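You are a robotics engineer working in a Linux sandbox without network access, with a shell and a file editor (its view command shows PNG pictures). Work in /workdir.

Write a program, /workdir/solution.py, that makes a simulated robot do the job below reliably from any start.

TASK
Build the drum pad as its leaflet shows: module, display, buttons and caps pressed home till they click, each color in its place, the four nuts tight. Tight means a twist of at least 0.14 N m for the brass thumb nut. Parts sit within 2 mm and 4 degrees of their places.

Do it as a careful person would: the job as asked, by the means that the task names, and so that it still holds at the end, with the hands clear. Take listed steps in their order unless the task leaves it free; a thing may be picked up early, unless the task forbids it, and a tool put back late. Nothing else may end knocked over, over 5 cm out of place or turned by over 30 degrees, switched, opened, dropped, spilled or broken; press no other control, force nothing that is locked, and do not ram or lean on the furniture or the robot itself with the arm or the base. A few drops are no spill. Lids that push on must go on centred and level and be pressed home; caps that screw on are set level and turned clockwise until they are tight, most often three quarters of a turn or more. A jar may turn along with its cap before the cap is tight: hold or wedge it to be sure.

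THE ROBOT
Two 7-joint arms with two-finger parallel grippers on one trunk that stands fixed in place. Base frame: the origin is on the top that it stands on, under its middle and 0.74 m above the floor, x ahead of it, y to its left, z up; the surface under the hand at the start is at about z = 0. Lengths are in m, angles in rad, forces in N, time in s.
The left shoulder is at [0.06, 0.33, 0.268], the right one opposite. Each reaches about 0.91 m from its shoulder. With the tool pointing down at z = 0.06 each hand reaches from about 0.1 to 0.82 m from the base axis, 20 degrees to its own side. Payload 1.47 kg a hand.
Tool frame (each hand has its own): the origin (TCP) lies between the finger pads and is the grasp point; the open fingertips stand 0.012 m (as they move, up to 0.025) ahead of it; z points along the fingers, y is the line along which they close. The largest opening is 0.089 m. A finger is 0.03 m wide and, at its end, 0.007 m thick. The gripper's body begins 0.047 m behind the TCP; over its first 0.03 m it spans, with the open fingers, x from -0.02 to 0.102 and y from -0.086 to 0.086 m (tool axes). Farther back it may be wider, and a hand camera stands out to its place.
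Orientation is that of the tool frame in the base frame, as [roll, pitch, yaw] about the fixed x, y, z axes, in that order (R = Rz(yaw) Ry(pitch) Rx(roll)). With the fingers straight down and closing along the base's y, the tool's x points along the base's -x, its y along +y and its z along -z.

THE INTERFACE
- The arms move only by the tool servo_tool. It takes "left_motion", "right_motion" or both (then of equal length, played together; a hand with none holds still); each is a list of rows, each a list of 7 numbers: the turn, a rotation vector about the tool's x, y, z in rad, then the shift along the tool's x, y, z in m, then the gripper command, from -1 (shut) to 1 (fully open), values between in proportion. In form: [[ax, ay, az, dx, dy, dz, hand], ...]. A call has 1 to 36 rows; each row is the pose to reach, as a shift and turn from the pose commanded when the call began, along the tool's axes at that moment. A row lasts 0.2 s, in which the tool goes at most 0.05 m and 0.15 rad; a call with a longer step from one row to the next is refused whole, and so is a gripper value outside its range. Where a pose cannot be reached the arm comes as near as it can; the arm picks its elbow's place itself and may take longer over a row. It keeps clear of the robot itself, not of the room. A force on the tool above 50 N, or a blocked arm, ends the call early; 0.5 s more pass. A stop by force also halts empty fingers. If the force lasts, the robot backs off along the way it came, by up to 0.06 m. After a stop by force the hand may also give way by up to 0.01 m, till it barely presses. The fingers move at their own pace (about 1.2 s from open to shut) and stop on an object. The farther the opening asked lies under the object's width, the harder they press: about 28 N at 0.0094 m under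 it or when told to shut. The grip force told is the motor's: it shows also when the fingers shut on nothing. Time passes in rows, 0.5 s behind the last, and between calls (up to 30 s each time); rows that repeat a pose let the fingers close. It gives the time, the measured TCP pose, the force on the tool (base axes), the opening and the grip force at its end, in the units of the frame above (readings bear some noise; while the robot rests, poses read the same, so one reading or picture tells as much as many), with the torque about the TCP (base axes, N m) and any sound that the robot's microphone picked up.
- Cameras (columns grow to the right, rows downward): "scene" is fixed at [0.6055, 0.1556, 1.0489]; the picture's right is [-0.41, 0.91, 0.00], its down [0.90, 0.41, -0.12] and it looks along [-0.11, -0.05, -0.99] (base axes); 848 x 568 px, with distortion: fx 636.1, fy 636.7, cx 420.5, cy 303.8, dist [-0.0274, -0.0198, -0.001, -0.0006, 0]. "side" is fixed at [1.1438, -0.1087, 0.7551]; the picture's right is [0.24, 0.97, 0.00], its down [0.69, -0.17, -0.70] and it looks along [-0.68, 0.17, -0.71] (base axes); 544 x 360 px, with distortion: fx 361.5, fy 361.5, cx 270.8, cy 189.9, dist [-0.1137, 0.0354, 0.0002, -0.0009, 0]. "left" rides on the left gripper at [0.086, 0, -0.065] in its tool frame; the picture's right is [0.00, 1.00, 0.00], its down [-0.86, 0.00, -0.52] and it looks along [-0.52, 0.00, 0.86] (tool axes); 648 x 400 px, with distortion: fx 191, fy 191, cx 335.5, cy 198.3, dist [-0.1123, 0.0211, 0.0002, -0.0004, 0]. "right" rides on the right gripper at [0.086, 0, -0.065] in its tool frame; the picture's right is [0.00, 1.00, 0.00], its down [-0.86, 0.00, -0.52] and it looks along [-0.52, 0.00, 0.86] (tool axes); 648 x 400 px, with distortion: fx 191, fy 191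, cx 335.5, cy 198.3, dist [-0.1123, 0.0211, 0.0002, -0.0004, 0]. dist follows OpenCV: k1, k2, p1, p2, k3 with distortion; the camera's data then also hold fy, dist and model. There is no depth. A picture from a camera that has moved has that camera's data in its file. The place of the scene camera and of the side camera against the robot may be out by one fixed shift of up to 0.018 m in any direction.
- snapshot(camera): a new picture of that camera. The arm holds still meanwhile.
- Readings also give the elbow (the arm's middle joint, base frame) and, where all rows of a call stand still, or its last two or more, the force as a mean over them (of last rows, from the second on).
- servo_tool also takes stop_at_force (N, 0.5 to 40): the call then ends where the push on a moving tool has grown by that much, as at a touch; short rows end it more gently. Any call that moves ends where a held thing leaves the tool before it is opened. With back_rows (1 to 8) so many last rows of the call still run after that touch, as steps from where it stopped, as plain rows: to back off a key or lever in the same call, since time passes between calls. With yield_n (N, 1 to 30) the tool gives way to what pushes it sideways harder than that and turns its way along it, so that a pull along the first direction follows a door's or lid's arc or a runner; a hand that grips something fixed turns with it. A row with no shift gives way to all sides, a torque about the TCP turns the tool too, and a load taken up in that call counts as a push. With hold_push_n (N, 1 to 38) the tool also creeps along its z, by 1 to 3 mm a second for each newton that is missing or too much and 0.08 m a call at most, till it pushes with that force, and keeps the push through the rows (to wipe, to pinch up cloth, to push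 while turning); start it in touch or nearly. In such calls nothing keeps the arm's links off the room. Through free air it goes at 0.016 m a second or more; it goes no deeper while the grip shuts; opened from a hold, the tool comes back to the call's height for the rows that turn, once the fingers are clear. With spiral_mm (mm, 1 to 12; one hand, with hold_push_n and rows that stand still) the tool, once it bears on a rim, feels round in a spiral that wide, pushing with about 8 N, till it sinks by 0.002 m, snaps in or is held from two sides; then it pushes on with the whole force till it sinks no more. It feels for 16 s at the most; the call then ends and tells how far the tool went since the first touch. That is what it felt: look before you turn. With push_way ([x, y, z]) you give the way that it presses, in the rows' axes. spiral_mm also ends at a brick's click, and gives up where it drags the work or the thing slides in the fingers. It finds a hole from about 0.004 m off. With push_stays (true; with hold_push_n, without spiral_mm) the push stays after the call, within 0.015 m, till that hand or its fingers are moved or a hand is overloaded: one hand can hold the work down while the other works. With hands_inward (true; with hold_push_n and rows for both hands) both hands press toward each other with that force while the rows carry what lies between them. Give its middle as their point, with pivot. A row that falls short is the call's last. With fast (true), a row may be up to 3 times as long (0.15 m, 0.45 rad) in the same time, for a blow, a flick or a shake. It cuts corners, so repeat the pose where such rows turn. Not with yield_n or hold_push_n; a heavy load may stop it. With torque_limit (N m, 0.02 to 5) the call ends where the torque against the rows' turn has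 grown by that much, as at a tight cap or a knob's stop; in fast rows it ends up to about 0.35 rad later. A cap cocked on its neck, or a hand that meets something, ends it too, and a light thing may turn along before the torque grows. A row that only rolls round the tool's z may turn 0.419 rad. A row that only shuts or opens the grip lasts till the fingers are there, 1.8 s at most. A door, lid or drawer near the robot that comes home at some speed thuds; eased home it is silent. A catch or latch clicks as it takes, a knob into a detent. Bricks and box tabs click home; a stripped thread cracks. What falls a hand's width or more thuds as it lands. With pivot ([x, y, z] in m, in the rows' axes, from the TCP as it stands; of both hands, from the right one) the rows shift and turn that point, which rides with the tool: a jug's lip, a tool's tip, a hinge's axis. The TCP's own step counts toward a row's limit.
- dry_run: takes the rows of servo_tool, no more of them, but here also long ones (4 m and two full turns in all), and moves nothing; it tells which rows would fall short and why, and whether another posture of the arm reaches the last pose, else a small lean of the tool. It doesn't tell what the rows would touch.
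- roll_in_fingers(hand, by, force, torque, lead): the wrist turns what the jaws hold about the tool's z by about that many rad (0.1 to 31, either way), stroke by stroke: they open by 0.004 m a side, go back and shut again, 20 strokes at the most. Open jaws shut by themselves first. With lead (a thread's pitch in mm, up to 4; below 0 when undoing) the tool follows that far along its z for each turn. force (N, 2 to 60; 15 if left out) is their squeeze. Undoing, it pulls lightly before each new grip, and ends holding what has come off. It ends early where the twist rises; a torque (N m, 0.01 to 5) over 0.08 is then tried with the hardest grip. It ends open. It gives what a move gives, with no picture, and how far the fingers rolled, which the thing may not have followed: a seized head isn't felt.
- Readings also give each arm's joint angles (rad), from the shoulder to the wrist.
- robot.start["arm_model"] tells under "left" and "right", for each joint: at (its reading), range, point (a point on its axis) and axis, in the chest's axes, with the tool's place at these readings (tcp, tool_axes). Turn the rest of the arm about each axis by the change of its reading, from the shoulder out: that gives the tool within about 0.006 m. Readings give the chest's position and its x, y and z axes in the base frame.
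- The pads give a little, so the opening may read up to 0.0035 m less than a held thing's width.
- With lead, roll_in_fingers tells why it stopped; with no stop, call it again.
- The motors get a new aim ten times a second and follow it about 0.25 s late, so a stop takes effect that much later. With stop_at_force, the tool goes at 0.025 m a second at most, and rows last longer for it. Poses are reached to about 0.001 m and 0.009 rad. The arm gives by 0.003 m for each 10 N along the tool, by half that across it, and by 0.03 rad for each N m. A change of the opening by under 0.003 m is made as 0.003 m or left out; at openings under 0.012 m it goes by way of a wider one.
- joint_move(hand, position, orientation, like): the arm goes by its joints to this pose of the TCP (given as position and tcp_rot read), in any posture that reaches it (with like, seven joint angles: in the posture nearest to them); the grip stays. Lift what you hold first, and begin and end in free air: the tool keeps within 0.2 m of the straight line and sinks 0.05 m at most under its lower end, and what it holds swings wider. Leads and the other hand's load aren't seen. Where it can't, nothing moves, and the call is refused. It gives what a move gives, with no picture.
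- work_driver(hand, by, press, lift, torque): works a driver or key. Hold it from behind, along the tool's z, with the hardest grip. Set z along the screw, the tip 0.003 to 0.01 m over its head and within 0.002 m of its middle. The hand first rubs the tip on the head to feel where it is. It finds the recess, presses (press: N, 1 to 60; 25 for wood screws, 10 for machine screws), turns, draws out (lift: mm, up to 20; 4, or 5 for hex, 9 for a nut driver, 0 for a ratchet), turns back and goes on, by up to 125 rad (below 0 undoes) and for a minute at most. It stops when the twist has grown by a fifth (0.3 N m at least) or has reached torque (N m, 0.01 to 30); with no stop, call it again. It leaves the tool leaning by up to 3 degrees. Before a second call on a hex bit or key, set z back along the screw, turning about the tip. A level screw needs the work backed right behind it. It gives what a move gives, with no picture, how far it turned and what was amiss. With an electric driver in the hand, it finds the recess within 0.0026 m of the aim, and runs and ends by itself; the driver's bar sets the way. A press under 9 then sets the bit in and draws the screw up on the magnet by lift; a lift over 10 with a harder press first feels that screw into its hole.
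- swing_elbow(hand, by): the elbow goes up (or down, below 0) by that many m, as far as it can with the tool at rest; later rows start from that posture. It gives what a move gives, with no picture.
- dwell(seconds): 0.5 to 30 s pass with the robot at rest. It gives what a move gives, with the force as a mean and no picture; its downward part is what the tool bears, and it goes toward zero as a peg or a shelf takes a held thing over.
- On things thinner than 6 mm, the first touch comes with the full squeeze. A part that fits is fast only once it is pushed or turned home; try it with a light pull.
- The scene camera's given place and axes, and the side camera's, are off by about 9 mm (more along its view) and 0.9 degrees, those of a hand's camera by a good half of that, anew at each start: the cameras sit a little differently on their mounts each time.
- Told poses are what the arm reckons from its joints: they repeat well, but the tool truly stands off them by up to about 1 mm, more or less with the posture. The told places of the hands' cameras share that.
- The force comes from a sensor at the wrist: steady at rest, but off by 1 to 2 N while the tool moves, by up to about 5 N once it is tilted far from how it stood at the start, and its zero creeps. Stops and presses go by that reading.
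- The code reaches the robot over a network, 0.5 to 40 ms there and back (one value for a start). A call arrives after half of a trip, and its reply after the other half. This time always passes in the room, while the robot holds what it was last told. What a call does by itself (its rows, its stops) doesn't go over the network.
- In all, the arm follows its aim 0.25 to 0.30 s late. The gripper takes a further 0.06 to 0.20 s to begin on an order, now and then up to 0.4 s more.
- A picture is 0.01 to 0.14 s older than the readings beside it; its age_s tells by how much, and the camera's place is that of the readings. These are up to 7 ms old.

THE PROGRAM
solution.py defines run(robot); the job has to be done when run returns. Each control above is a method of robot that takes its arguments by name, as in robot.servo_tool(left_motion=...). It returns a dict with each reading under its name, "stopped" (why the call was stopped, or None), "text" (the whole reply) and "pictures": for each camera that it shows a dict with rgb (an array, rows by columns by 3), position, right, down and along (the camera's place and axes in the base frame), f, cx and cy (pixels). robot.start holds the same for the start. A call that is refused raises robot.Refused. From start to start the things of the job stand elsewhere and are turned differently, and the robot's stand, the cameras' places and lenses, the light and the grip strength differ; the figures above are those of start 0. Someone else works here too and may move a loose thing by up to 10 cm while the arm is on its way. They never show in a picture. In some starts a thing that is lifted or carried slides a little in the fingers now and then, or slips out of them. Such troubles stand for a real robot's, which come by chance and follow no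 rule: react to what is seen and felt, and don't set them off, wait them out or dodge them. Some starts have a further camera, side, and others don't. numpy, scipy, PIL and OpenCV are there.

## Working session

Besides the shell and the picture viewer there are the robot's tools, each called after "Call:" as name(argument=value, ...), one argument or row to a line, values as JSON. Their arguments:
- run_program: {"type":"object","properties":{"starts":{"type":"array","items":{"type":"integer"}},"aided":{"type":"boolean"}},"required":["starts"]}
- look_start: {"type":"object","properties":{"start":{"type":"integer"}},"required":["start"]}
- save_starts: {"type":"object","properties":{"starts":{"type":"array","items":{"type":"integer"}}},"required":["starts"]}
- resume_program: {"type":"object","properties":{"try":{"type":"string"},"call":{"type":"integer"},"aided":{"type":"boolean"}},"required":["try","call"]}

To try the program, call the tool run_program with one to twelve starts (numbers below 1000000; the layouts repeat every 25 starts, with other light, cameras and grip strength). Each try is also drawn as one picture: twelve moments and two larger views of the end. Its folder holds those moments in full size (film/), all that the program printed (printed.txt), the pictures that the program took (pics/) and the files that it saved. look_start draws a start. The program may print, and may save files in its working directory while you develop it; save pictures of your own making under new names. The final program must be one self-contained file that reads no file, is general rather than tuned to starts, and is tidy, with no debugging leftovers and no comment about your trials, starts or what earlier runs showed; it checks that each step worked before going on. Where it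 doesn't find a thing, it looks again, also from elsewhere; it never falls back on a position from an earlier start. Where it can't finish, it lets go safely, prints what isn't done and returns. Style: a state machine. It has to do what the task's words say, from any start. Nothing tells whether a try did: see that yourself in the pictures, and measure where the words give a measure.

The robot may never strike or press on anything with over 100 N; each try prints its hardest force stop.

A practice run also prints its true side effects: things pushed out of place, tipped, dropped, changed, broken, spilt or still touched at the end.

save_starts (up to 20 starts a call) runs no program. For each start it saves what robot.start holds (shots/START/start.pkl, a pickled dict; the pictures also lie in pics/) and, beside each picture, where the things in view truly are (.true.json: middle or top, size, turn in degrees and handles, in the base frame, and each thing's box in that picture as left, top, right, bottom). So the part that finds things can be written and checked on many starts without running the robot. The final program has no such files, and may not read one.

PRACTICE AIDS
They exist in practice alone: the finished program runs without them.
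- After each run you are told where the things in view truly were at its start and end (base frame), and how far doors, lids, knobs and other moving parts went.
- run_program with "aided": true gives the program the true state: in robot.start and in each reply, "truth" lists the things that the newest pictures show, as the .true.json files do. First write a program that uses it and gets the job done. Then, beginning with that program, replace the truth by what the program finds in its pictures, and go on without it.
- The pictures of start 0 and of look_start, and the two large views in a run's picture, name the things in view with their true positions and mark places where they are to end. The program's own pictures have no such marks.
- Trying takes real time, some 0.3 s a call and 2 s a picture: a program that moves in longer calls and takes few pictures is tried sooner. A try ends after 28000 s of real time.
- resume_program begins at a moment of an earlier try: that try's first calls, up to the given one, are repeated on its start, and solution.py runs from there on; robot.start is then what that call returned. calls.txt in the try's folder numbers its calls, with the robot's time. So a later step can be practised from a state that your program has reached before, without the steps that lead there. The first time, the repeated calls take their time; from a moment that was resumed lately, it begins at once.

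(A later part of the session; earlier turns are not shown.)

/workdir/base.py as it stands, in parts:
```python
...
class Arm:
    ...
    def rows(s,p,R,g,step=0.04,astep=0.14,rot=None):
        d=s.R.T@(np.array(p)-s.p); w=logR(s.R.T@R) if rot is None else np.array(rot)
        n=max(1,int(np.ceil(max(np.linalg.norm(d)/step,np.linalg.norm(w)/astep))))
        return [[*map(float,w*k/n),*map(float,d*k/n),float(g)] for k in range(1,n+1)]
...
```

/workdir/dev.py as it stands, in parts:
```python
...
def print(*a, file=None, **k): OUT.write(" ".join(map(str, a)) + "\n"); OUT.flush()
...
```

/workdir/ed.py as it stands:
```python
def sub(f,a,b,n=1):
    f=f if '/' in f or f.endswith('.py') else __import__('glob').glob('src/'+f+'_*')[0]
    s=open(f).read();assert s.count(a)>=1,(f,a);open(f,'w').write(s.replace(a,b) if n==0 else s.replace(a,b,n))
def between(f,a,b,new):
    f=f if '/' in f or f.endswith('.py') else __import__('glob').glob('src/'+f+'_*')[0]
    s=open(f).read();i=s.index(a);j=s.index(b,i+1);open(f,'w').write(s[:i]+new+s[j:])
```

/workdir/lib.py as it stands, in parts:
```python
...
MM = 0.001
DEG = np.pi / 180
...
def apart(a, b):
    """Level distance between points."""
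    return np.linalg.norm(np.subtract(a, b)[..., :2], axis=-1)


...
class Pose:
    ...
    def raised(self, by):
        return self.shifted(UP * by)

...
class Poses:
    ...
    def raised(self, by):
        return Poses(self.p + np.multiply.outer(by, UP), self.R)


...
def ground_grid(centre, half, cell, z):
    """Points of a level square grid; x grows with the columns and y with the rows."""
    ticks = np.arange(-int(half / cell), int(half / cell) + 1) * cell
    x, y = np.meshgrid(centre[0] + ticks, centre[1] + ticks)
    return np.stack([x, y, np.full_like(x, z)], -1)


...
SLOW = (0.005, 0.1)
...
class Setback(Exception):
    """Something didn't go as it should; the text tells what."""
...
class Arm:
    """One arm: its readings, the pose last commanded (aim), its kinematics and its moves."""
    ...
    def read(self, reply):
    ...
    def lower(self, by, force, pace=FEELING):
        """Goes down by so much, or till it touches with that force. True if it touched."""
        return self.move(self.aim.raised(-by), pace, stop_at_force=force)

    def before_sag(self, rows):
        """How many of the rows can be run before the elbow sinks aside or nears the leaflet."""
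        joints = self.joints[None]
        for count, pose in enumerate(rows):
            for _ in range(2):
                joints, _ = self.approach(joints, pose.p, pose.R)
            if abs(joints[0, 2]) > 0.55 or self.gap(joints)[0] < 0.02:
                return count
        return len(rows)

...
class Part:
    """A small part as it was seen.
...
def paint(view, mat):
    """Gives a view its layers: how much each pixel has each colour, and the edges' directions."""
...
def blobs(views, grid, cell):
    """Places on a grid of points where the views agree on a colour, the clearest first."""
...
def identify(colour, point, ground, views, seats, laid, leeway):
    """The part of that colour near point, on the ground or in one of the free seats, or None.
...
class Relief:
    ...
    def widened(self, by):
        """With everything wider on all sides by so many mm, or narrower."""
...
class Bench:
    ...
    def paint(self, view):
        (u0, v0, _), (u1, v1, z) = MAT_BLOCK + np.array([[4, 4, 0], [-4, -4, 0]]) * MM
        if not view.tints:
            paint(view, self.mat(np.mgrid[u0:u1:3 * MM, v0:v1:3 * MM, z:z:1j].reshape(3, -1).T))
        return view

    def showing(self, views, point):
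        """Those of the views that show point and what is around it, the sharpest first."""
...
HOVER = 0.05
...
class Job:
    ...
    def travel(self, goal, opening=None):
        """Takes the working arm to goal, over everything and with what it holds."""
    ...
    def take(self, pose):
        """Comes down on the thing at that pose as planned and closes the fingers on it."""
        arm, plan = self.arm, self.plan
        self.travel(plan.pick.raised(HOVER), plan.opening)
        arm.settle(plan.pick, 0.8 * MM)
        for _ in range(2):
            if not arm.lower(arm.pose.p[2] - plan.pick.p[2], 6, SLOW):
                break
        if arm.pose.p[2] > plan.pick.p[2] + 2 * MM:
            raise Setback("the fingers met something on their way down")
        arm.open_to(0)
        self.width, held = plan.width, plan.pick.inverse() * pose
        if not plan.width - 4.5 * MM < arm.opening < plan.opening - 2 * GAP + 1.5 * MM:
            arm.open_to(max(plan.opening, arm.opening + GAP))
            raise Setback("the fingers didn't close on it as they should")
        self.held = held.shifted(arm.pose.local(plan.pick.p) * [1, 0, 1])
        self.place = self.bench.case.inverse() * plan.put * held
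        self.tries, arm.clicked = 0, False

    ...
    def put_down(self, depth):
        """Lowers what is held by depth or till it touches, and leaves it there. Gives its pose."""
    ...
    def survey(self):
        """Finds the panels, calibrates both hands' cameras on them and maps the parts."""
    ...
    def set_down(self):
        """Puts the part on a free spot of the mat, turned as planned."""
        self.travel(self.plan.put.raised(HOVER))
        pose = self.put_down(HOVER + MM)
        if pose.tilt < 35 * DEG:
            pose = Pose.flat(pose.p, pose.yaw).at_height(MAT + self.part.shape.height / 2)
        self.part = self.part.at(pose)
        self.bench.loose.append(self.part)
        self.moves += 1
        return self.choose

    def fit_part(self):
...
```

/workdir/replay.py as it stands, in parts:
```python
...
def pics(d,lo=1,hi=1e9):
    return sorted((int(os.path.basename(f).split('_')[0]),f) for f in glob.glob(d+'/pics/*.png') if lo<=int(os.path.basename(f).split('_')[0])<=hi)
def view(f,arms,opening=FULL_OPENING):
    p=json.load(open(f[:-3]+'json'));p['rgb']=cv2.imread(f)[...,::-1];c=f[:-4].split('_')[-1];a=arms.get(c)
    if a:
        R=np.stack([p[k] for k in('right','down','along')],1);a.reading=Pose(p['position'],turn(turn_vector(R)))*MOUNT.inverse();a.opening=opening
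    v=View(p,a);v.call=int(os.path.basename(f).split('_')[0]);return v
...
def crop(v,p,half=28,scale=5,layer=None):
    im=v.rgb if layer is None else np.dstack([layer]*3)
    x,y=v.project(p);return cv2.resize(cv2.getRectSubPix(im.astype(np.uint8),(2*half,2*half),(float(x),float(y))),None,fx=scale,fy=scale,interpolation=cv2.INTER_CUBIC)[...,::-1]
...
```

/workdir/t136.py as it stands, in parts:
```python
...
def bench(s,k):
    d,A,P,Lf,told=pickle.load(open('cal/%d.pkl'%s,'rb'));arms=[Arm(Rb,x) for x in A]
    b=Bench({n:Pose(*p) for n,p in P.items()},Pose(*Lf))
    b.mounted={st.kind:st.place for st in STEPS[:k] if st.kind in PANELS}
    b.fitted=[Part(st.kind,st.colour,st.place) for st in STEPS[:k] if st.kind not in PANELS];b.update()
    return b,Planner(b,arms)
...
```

```bash
cd /workdir && cat > p1.py <<'EOF'
from ed import *
sub('d','''    def before_sag(self, rows):''','''    def descend(self, height, force):
        """Goes down to height, with a second try if it is stopped. True if it got there."""
        for _ in range(2):
            if not self.lower(self.pose.p[2] - height, force, SLOW):
                break
        return self.pose.p[2] < height + 2 * MM

    def before_sag(self, rows):''')
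between('h','''        for _ in range(2):
            if not arm.lower(arm.pose.p[2] - plan.pick''','''            raise Setback("the fingers met''','''        if not arm.descend(plan.pick.p[2], 6):
''')
sub('h','''        """Puts the part on a free spot of the mat, turned as planned."""
        self.travel(self.plan.put.raised(HOVER))
        pose = self.put_down(HOVER + MM)
''','''        """Puts the part on a free spot of the mat, turned as planned.

        If it meets something there, the spot goes into the map as taken.
        """
        self.travel(self.plan.put.raised(HOVER))
        if not self.arm.descend(self.plan.put.p[2] + 9 * MM, 4):
            self.bench.loose.append(Part("button", None, self.arm.pose * self.held))
            raise Setback("something lies where it was to be put")
        pose = self.put_down(10 * MM)
''')
EOF
python3 p1.py; cat src/*.py > lib.py
grep -E "STATE|SETB|SKIP|part sc|ANY|parts" runs/041_start66/out.txt | cut -c1-150 | head -30; cat > t147.py <<'EOF'
exec(open("replay.py").read())
d='runs/041_start66';arms,b,V=survey(d);p=np.array([.694,.011,.009]);P=pics(d)
i=[k for k,(n,f) in enumerate(P) if 'scene' in f];rows=[]
for W in [V]+[[view(f,arms) for _,f in P[k:k+13]] for k in i[1:3]]:
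    W[0].told=V[0].told;W=[b.paint(v) for v in W]
    grid=ground_grid(p,0.08,3*MM,0);grid[...,2]=b.ground.widened(-4)(grid)+9*MM
    for rise,c,pt in blobs(W,grid,3*MM):
        if apart(pt,p)<.03:
            sh=b.showing(W,pt);part=len(sh)>1 and identify(c,pt,b.ground,sh,{},None,0)
            print(c,round(rise,2),(pt/MM).round(),len(sh),part and (part.kind,round(part.score,2),round(part.pose.tilt/DEG),(part.pose.p/MM).round()))
    sh=b.showing(W,p);print([v.call for v in sh]);r=[x for v in sh[:4] for x in(crop(v,p,24,4),crop(v,p,24,4,v.tints['brass']))];rows.append(np.hstack(r+[0*r[0]]*(8-len(r))))
cv2.imwrite('v/a.png',np.vstack(rows))
EOF
OMP_NUM_THREADS=1 python3 t147.py
```

```text
STATE #0 0.0 survey the brass nut at (-100, -72) wall 0
  parts 11 bias [array([0. , 0. , 0.2]), array([-0.8,  1.2,  0.5])]
SKIP the brass nut at (-100, -72) 0 0
SKIP the brass nut at (100, 72) 0 0
SKIP the brass nut at (100, -72) 0 0
STATE #70 73.4 inspect the brass nut at (-100, 72) wall 244
STATE #83 120.9 search the brass nut at (-100, 72) wall 294
SETBACK the brass nut at (-100, 72) it is nowhere to be seen
STATE #112 158.4 recover the brass nut at (-100, 72) wall 432
STATE #115 192.9 search the brass nut at (-100, 72) wall 457
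SKIP the brass nut at (-100, 72) 0 1
SKIP the red cap at (-72, 52) 0 0
SKIP the yellow cap at (-38, 52) 0 0
SKIP the green cap at (38, 52) 0 0
STATE #147 221.5 inspect the blue cap at (72, 52) wall 533
ANYHOW NONE None
SETBACK the blue cap at (72, 52) there is no way to take it
STATE #161 272.3 recover the blue cap at (72, 52) wall 586
STATE #166 283.2 inspect the blue cap at (72, 52) wall 594
  part sc 0.37 lead 0.05 tilt 90 NONE 
STATE #180 300.9 inspect the blue cap at (72, 52) wall 616
STATE #195 325.6 search the blue cap at (72, 52) wall 644
SETBACK the blue cap at (72, 52) it is nowhere to be seen
STATE #225 360.0 recover the blue cap at (72, 52) wall 717
STATE #228 393.9 search the blue cap at (72, 52) wall 740
brass 0.67 [694.  14.   9.] 5 ('nut', np.float32(0.47), 90, array([692.,  13.,  10.]))
yellow 0.26 [694.  14.   9.] 5 ('cap', np.float32(0.31), 0, array([694.,  13.,   9.]))
[77, 6, 30, 82, 28]
brass 0.54 [694.  17.   9.] 4 ('nut', np.float32(0.36), 90, array([693.,  14.,  10.]))
white 0.51 [709.  35.   9.] 4 None
yellow 0.21 [694.  17.   9.] 4 ('cap', np.float32(0.24), 0, array([693.,  14.,   9.]))
[124, 101, 129, 120]
brass 0.7 [694.  14.   9.] 5 ('nut', np.float32(0.42), 180, array([695.,  15.,   7.]))
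white 0.31 [715.  11.   9.] 5 None
yellow 0.28 [694.  14.   9.] 5 ('cap', np.float32(0.29), 0, array([694.,  14.,   9.]))
[145, 163, 136, 169, 147]
```

View /workdir/v/a.png

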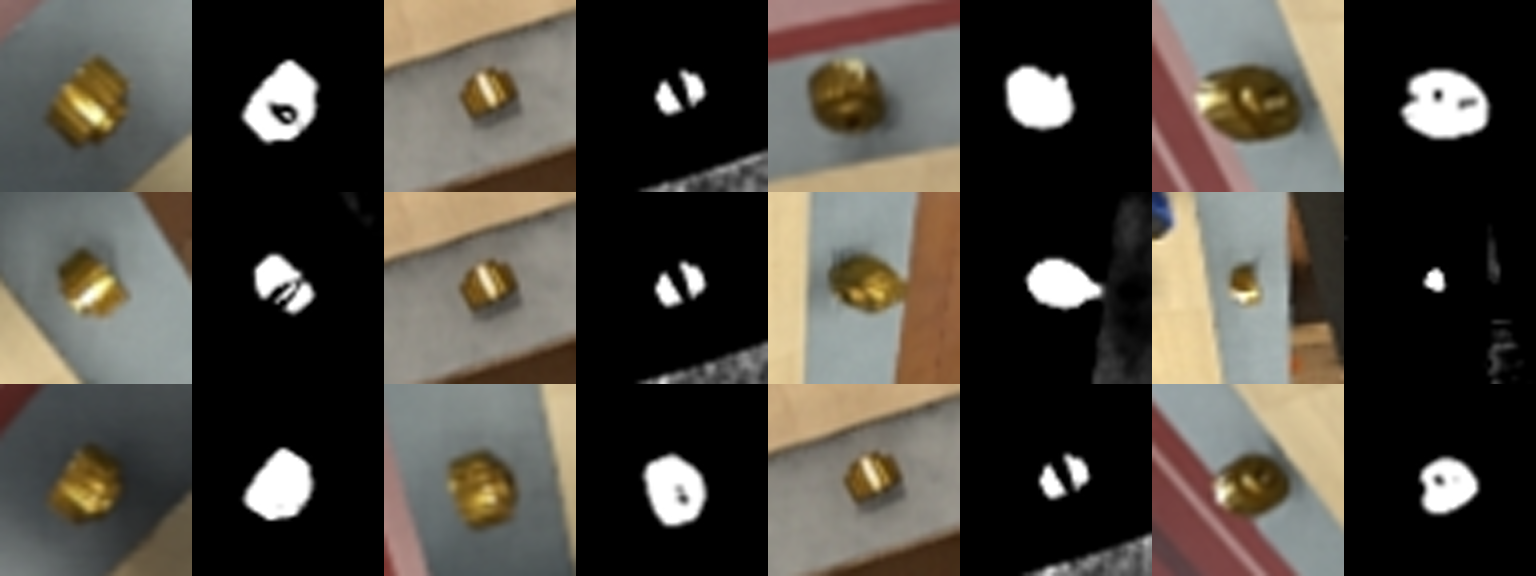

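```bash
cd /workdir && cat build.sh && wc -l src/*.py
```

```text
#!/bin/bash
# ./build.sh [extra.py ...] -> solution.py ; always also lib.py
cd /workdir; cat src/*.py > lib.py; cat lib.py "$@" > solution.py
   221 src/a_geometry.py
   267 src/b_kit.py
   262 src/c_view.py
   302 src/d_arm.py
   364 src/e_parts.py
   239 src/f_bench.py
   305 src/g_plan.py
   473 src/h_job.py
  2433 total
```

```bash
cd /workdir && cat src/h_job.py
```

```text
# ------------------------------------------------------------------------------------------------
# The job
# ------------------------------------------------------------------------------------------------

PATIENCE = 8
TIGHT = 0.23
STROKE = 2.8
THREAD = 0.9 * MM
RUN_DOWN = 24
HANGING = 0.026
CLINGING = 0.85
FIRM = 32
HARDEST = 47
HOPS = (around(1.3, 6), around(2.5, 10))


class Job:
    """The state machine. Each state is a method that returns the next; None ends the job."""

    def __init__(self, robot):
        self.robot = robot
        self.arms = [Arm(robot, side) for side in ("right", "left")]
        self.arm, self.todo = self.arms[0], list(STEPS)
        self.planner = self.bench = self.scene_camera = None
        self.part = self.plan = self.held = self.place = self.seat = None
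        self.width, self.turned, self.handed_over = 0.0, 0.0, False
        self.setbacks = self.misses = self.moves = self.tries = self.states = 0

    def run(self):
        state = self.survey
        while state:
            self.states += 1
            try:
                state = state()
            except (Setback, self.robot.Refused, ValueError) as trouble:
                print(f"Setback with {self.step}: {trouble}.")
                self.setbacks += 1
                state = self.recover if self.setbacks < PATIENCE + 6 else None
        print(f"Not done: {', '.join(map(str, self.todo))}." if self.todo else "All done.")

    @property
    def step(self):
        return self.todo[0] if self.todo else "the last move"

    # Helpers

    def travel(self, goal, opening=None):
        """Takes the working arm to goal, over everything and with what it holds."""
        arm, load, pace = self.arm, np.zeros((0, 3)), BRISK
        if self.held and self.step.kind in PANELS:
            load, pace = self.held(box_points(*PANELS[self.step.kind].blocks[0], 0.02)), STEADY
        elif self.held:
            load, pace = self.part.at(self.held).skin, CARRYING
        arm.grip = arm.grip if opening is None else opening
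        direct = arm.aim.near(goal, 0.012, 0.15)
        arm.follow([goal] if direct else self.planner.route(arm, goal, load) if self.planner
                   else list(arm.arc(goal)), goal, pace)
        if self.emptied():
            raise Setback("it left the fingers")

    def emptied(self):
        """Whether the fingers have lost what they held."""
        return self.held and self.arm.opening < self.width - 5 * MM

    def park(self):
        if not self.arm.pose.near(self.arm.home, 0.01, 0.05):
            self.travel(self.arm.home, FULL_OPENING)
            self.arm.unwind()

    def use(self, arm):
        if arm is not self.arm:
            self.park()
            self.arm = arm

    def view_from(self, pose, opening=LOOKING):
        """A list of the view from that pose; it is empty if there is no pose."""
        if pose is None:
            return []
        with contextlib.suppress(FellShort):
            self.travel(pose, opening)
        return [self.arm.look()]

    def scene_view(self):
        for arm in self.arms:
            self.use(arm)
        self.park()
        return View(self.robot.snapshot(camera="scene")["pictures"]["scene"])

    def own_panel(self):
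        """The loose panel on the working arm's side, and that side of the mat."""
        return ("plate", -1) if self.arm.side == "right" else ("board", 1)

    def views_over(self, point, height, turns):
        yaws = self.arm.azimuth(point) + np.array(turns) * DEG
        return [view for yaw in yaws for view in self.view_from(
            self.planner.viewpoint(self.arm, point, height, yaw=yaw), FULL_OPENING)]

    def views_along_mat(self, v):
        """Views of the working arm's side. After each look in vain they are taken differently."""
        turned, aside = ((0, 0), (70, 0.05), (-70, -0.04))[self.misses % 3]
        points = [(self.own_panel()[1] * (u + aside), v, MAT) for u in (0.36, 0.21, 0.06)]
        return [view for point in self.bench.mat(points)
                for view in self.views_over(point, 0.21, [turned])]

    def handy(self, point):
        return min(self.arms, key=lambda arm: abs(apart(point, arm.shoulder) - 0.45))

    def find(self, views, centre, radius, lost=False, laid=None):
        """Brings the map up to date around centre. Gives the nearest part for this step there."""
        views = [self.bench.paint(view) for view in views]
        steps = [step for step in self.todo if step.kind == self.step.kind]
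        found = self.bench.find_parts(views, centre, radius, self.step.shades if lost else (),
                                      steps, laid, 0.04 * min(self.misses, 3))
        self.bench.renew(found, views, centre, radius, [(s.kind, s.colour) for s in self.todo])
        return min((part for part in self.wanted() if part in found),
                   key=lambda part: apart(part.pose.p, centre), default=None)

    def wanted(self):
        return [part for part in self.bench.loose
                if (part.kind, part.colour) == (self.step.kind, self.step.colour)]

    def take(self, pose):
        """Comes down on the thing at that pose as planned and closes the fingers on it."""
        arm, plan = self.arm, self.plan
        self.travel(plan.pick.raised(HOVER), plan.opening)
        arm.settle(plan.pick, 0.8 * MM)
        if not arm.descend(plan.pick.p[2], 6):
            raise Setback("the fingers met something on their way down")
        arm.open_to(0)
        self.width, held = plan.width, plan.pick.inverse() * pose
        if not plan.width - 4.5 * MM < arm.opening < plan.opening - 2 * GAP + 1.5 * MM:
            arm.open_to(max(plan.opening, arm.opening + GAP))
            raise Setback("the fingers didn't close on it as they should")
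        self.held = held.shifted(arm.pose.local(plan.pick.p) * [1, 0, 1])
        self.place = self.bench.case.inverse() * plan.put * held
        self.tries, arm.clicked = 0, False

    def height(self):
        """How far what is held stands above its seat."""
        return (self.arm.pose * self.held).p[2] - self.seat.p[2]

    def lower_in(self):
        """Lowers what is held into its seat, trying around it if need be. True if it went in.

        A socket that brings the board up with it has found its header too.
        """
        arm, fit, panel = self.arm, FITS[self.step.kind], self.step.kind in PANELS
        home, unloaded = self.seat * self.held.inverse(), arm.force[2]
        mouth = home.p[2] + fit.mouth
        firm = fit.probe if panel or self.step.kind == "nut" else FIRM
        socket = self.step.kind in ("module", "display")
        for hop in HOPS[self.tries]:
            goal = home.shifted(home.R @ hop)
            arm.move(goal.at_height(arm.aim.p[2]))
            if self.height() > fit.entry + 8 * MM:
                arm.lower(self.height() - fit.entry - 5 * MM, 5, SLOW)
            arm.settle(goal, angle=0.004 if panel else 0.012)
            arm.press(lambda z: firm if z < mouth else fit.probe, home.p[2] - 2 * MM)
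            if self.emptied() and not arm.clicked:
                raise Setback("it left the fingers")
            if self.step.kind == "nut" and self.height() < 1.5 * MM:
                raise Setback("it doesn't meet the thread")
            if socket and self.height() < -1.5 * MM and not arm.clicked:
                raise Setback("it has given way in the fingers")
            if arm.clicked or self.height() < fit.mouth:
                return True
            arm.lift(max(fit.entry - self.height(), 0) + 4 * MM)
            if socket and unloaded - arm.force[2] > CLINGING:
                arm.lower(self.height(), 4)
                return True
        self.tries += 1
        if self.tries == len(HOPS):
            raise Setback("it doesn't go in")
        return False

    def let_go(self):
        self.held = None
        self.arm.open_to(max(self.width, self.arm.opening) + 2 * GAP)

    def put_down(self, depth):
        """Lowers what is held by depth or till it touches, and leaves it there. Gives its pose."""
        if not self.arm.lower(depth - 7 * MM, 4, SLOW):
            self.arm.lower(7 * MM, 4)
        pose = self.arm.pose * self.held
        self.let_go()
        self.arm.lift(HOVER)
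        return pose

    def done(self):
        """Leaves the step behind, with the hand clear of it."""
        self.arm.lift(0.035)
        if self.step.kind not in PANELS:
            self.bench.loose.remove(self.part)
            self.bench.fitted.append(self.part.at(self.place))
        self.todo.pop(0)
        self.setbacks = self.misses = self.moves = self.states = self.turned = 0
        self.part = None
        return self.choose

    # States: finding things

    def survey(self):
        """Finds the panels, calibrates both hands' cameras on them and maps the parts."""
        scene = self.scene_view()
        rough, panels, views = search_kit(scene), {}, [scene]
        self.bench = Bench(rough, search_leaflet(scene, rough["case"]))
        self.planner = Planner(self.bench, self.arms)
        for arm in self.arms:
            self.use(arm)
            arm.mount, arm.bias = MOUNT, np.zeros(3)
            name, side = self.own_panel()
            own = self.views_over(rough[name].p, 0.2, [70 * side, -70 * side])
            along = self.views_along_mat(-0.17)
            case = self.views_over(rough["case"]((0.05 * side, 0, 0)), 0.2, [60, -60])
            shown = [name] * len(own) + [None] * len(along) + ["case"] * len(case)
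            rough[name] = right_way_round(name, own, rough[name])
            found, misfit = calibrate(arm, own + along + case, shown, rough)
            if misfit > 0.8 or not {name, "case"} <= set(found):
                raise Setback(f"the {arm.side} camera's pictures don't agree")
            off = panels.setdefault("case", found["case"]).p - found["case"].p
            arm.bias, panels[name] = arm.bias + off, found[name].shifted(off)
            views += own + along + case
        align_scene(scene, rough, panels)
        self.bench = Bench(panels, search_leaflet(scene, panels["case"]))
        self.planner = Planner(self.bench, self.arms)
        self.scene_camera = scene.told
        self.find(views, self.bench.case.p, 0.62)
        return self.choose

    def choose(self):
        if not self.todo or self.setbacks > PATIENCE or self.states > 90:
            return self.finish
        if self.step.kind in PANELS:
            return self.take_panel
        if self.part not in self.wanted():
            self.part = min(self.wanted(), default=None, key=lambda part: (
                not PANELS["case"].covers(self.bench.case, part.pose.p),
                part.pose.tilt - part.score))
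        return self.inspect if self.part else self.search

    def search(self):
        """Looks over the whole mat again for a part that is missing."""
        scene = self.scene_view()
        scene.told = self.scene_camera
        if self.step.kind in PANELS:
            self.bench.find_again(self.step.kind, scene)
            point = self.bench.panels[self.step.kind].p
            self.use(self.handy(point))
            self.bench.measure_fallen(self.step.kind, self.views_over(point, 0.26, [60, -60]))
            return self.choose
        views = [scene]
        for arm in self.arms:
            self.use(arm)
            views += self.views_along_mat(-0.17) + self.views_along_mat(0.02)
        if not self.find(views, self.bench.case.p, 0.62, lost=True):
            self.misses += 1
            raise Setback("it is nowhere to be seen")
        return self.choose

    def inspect(self):
        """Looks at the part from two sides or more, and plans what to do with it."""
        point = self.part.pose.p
        plan = self.planner.for_part(self.part, self.step, self.moves)
        laid = self.part if self.moves and abs(self.part.pose.axis[2]) < 0.7 else None
        self.use(plan.arm if plan else self.handy(point))
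        viewpoint = functools.partial(self.planner.viewpoint, self.arm)
        above = plan.pick.raised(HOVER) if plan else viewpoint(point, 0.17)
        views = self.view_from(viewpoint(point, 0.17, unlike=[above(MOUNT.p)] if above else []))
        views += self.view_from(above)
        self.bench.loose.remove(self.part)
        self.part = self.find(views, point, 0.07, lost=True, laid=laid)
        if not self.part:
            self.misses += 1
            for _ in range(2):
                views += self.view_from(viewpoint(point, 0.22, unlike=[v.camera.p for v in views]))
            self.part = self.find(views[-2:], point, 0.16, lost=True)
            return self.choose
        if self.part.overturned or self.part.shape.holes and self.part.lead < 0.09:
            for side in level(heading(self.part.pose.axis) + np.arange(3) * np.pi / 2):
                views += self.view_from(viewpoint(self.part.pose.p, 0.13, side=side))
            closer = self.find(views, self.part.pose.p, 0.03, lost=True, laid=laid)
            self.part = closer or self.part
            if self.part not in self.bench.loose:
                self.bench.loose.append(self.part)
        self.plan = self.planner.for_part(self.part, self.step, self.moves)
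        if not self.plan:
            self.part, self.plan = self.planner.clearing(self.part)
            plan = self.plan
        if not self.plan:
            raise Setback("there is no way to take it")
        self.handed_over = not (self.handed_over or self.plan.arm is self.arm or plan is self.plan)
        return self.choose if self.handed_over else self.take_part

    # States: the board and the plate

    def take_panel(self):
        """Looks at the case from where the panel will hang over it, then takes the panel.

        One that has fallen onto the case goes back to its stand first.
        """
        name, bench = self.step.kind, self.bench
        back = bench.in_the_way(name)
        for look_at in ("case", name, None)[int(back):]:
            goal = bench.rests[name] if back else bench.case * self.step.place
            self.plan = self.planner.for_panel(name, goal)
            if not self.plan:
                raise Setback("there is no way to take it")
            self.use(self.plan.arm)
            if look_at == "case":
                view, = self.view_from(self.plan.put.raised(HANGING), self.plan.opening)
                self.seat = bench.locate(view, "case", LOOSE) * self.step.place
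            elif look_at:
                view, = self.view_from(self.plan.pick.raised(HOVER), self.plan.opening)
                bench.locate(view, name)
        self.take(bench.panels[name])
        return self.put_back if back else self.fit_panel

    def put_back(self):
        """Lays the panel that is held on its stand."""
        name, bench = self.step.kind, self.bench
        self.travel((bench.rests[name] * self.held.inverse()).raised(HOVER))
        self.put_down(HOVER + 3 * MM)
        bench.panels[name] = bench.rests[name]
        bench.update()
        return self.choose

    def fit_panel(self):
        """Hangs the panel over the case, sees how it sits in the fingers and lowers it."""
        arm, name = self.arm, self.step.kind
        self.travel((self.seat * self.held.inverse()).raised(HANGING))
        pose, share = find_held_panel(name, arm.look(), arm.pose * self.held)
        if share < 0.45:
            raise Setback("it doesn't show as it should in the fingers")
        self.held = arm.pose.inverse() * pose
        return self.check_panel if self.lower_in() else self.fit_panel

    def check_panel(self):
        """Lets the panel go and looks from above whether it lies in its seat."""
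        name, bench = self.step.kind, self.bench
        self.let_go()
        self.arm.lift(HOVER)
        pose, share = find_held_panel(name, self.arm.look(), self.seat)
        high = pose.p[2] - self.seat.p[2] > 3 * MM
        if share < 0.45 or high or not pose.near(self.seat, 0.01, 2.5 * DEG):
            bench.panels[name] = pose
            bench.fallen.add(name)
            bench.update()
            raise Setback("it doesn't lie in its seat")
        bench.mounted[name] = self.step.place
        bench.update()
        return self.done()

    # States: the small parts

    def take_part(self):
        pose = self.part.pose
        self.use(self.plan.arm)
        self.take(Pose.flat(pose.p, pose.yaw) if self.plan.final else pose)
        self.bench.loose.remove(self.part)
        if not self.plan.final:
            return self.set_down
        self.seat = self.bench.case * self.step.place
        centred = apart(pose.p, self.seat.p) < 2 * MM
        aligned = not self.part.shape.box or abs(wrap(pose.yaw - self.seat.yaw)) < 3 * DEG
        sunk = self.height() < FITS[self.step.kind].mouth + 2 * MM
        return self.fasten if centred and aligned and sunk else self.fit_part

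    def set_down(self):
        """Puts the part on a free spot of the mat, turned as planned.

        If it meets something there, the spot goes into the map as taken.
        """
        self.travel(self.plan.put.raised(HOVER))
        if not self.arm.descend(self.plan.put.p[2] + 9 * MM, 4):
            self.bench.loose.append(Part("button", None, self.arm.pose * self.held))
            raise Setback("something lies where it was to be put")
        pose = self.put_down(10 * MM)
        if pose.tilt < 35 * DEG:
            pose = Pose.flat(pose.p, pose.yaw).at_height(MAT + self.part.shape.height / 2)
        self.part = self.part.at(pose)
        self.bench.loose.append(self.part)
        self.moves += 1
        return self.choose

    def fit_part(self):
        """Holds the part over its seat, sees both in one picture and lowers it in."""
        arm, fit = self.arm, FITS[self.step.kind]
        self.travel((self.bench.case * self.place * self.held.inverse()).raised(0.08 - fit.foot))
        view = self.bench.paint(arm.look())
        expected, self.held = self.held, in_fingers(self.part.at(self.held), view)
        if not self.held.near(expected, 2.2 * MM, 0.3):
            raise Setback("it doesn't sit in the fingers as it should")
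        view.hide(arm.pose(self.part.at(self.held).skin))
        self.bench.locate(view, spot=self.place.p + UP * (fit.entry - self.part.shape.height / 2))
        self.seat = self.bench.case * self.place
        return self.fasten if self.lower_in() else self.fit_part

    def fasten(self):
        """Leaves the part in its seat, where it counts as loose till it has clicked or is tight."""
        self.let_go()
        self.part = self.part.at(self.seat)
        self.bench.loose.append(self.part)
        return self.screw if self.step.kind == "nut" else self.press

    def press(self):
        """Presses the part home with the shut fingers, unless it has clicked already."""
        arm = self.arm
        top = self.seat.p[2] + self.part.shape.height / 2 + tip_lead(0)
        for _ in range(2):
            if not arm.clicked:
                arm.move(Pose(self.seat.p, arm.aim.R).at_height(top + 0.01))
                arm.open_to(0)
                arm.press(lambda z: HARDEST, top - 3 * MM)
        if not arm.clicked:
            raise Setback("it doesn't click home")
        return self.done()

    def screw(self):
        """Runs the nut down stroke by stroke, till a slow stroke confirms that it is tight."""
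        arm, snug = self.arm, False
        lowest = self.seat.p[2] - self.part.shape.height / 2 + 2.5 * MM + tip_lead(self.width)
        for _ in range(16):
            first = min(max(arm.twist, 1 - STROKE), STROKE) if snug else STROKE
            arm.roll_to(first)
            arm.open_to(0)
            if arm.opening < self.width - 5 * MM:
                raise Setback("it isn't on its stud")
            stopped = arm.roll_to(*((first - 1, 0.1) if snug else [-STROKE]), torque_limit=TIGHT)
            self.turned += first - arm.twist
            sinking = THREAD * (first - arm.twist) / (2 * np.pi)
            arm.open_to(self.plan.opening)
            if stopped and snug and self.turned > RUN_DOWN:
                return self.done()
            snug = stopped and not snug
            arm.move(arm.aim.at_height(max(arm.aim.p[2] - sinking, lowest)))
        raise Setback("it doesn't get tight")

    # States: trouble and the end

    def recover(self):
        """Gets the hand clear, puts down what it still holds, or looks for what it has lost."""
        arm = self.arm
        arm.aim = arm.pose
        arm.play([arm.aim] * 2)
        lost, panel = self.emptied(), self.todo and self.step.kind in PANELS
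        if lost:
            self.held = None
        arm.lift(max((0.16 if panel else 0.12) - arm.aim.p[2], 0.01))
        if self.setbacks > PATIENCE + 2 or self.setbacks > PATIENCE and not self.held:
            return self.finish
        if self.held and panel:
            return self.put_back
        if self.held:
            self.plan = self.planner.set_aside(arm, self.part.at(self.held), self.width + 2 * GAP)
            if not self.plan:
                raise Setback("there is no room to put it down")
            return self.set_down
        self.park()
        if not self.scene_camera:
            return self.survey
        return self.search if lost or panel and self.setbacks > 1 else self.choose

    def finish(self):
        """Lowers what is still held till it touches, lets go and takes both hands away."""
        if self.held:
            self.put_down(self.arm.aim.p[2])
        for arm in self.arms:
            self.use(arm)
        self.park()


def run(robot):
    Job(robot).run()
```

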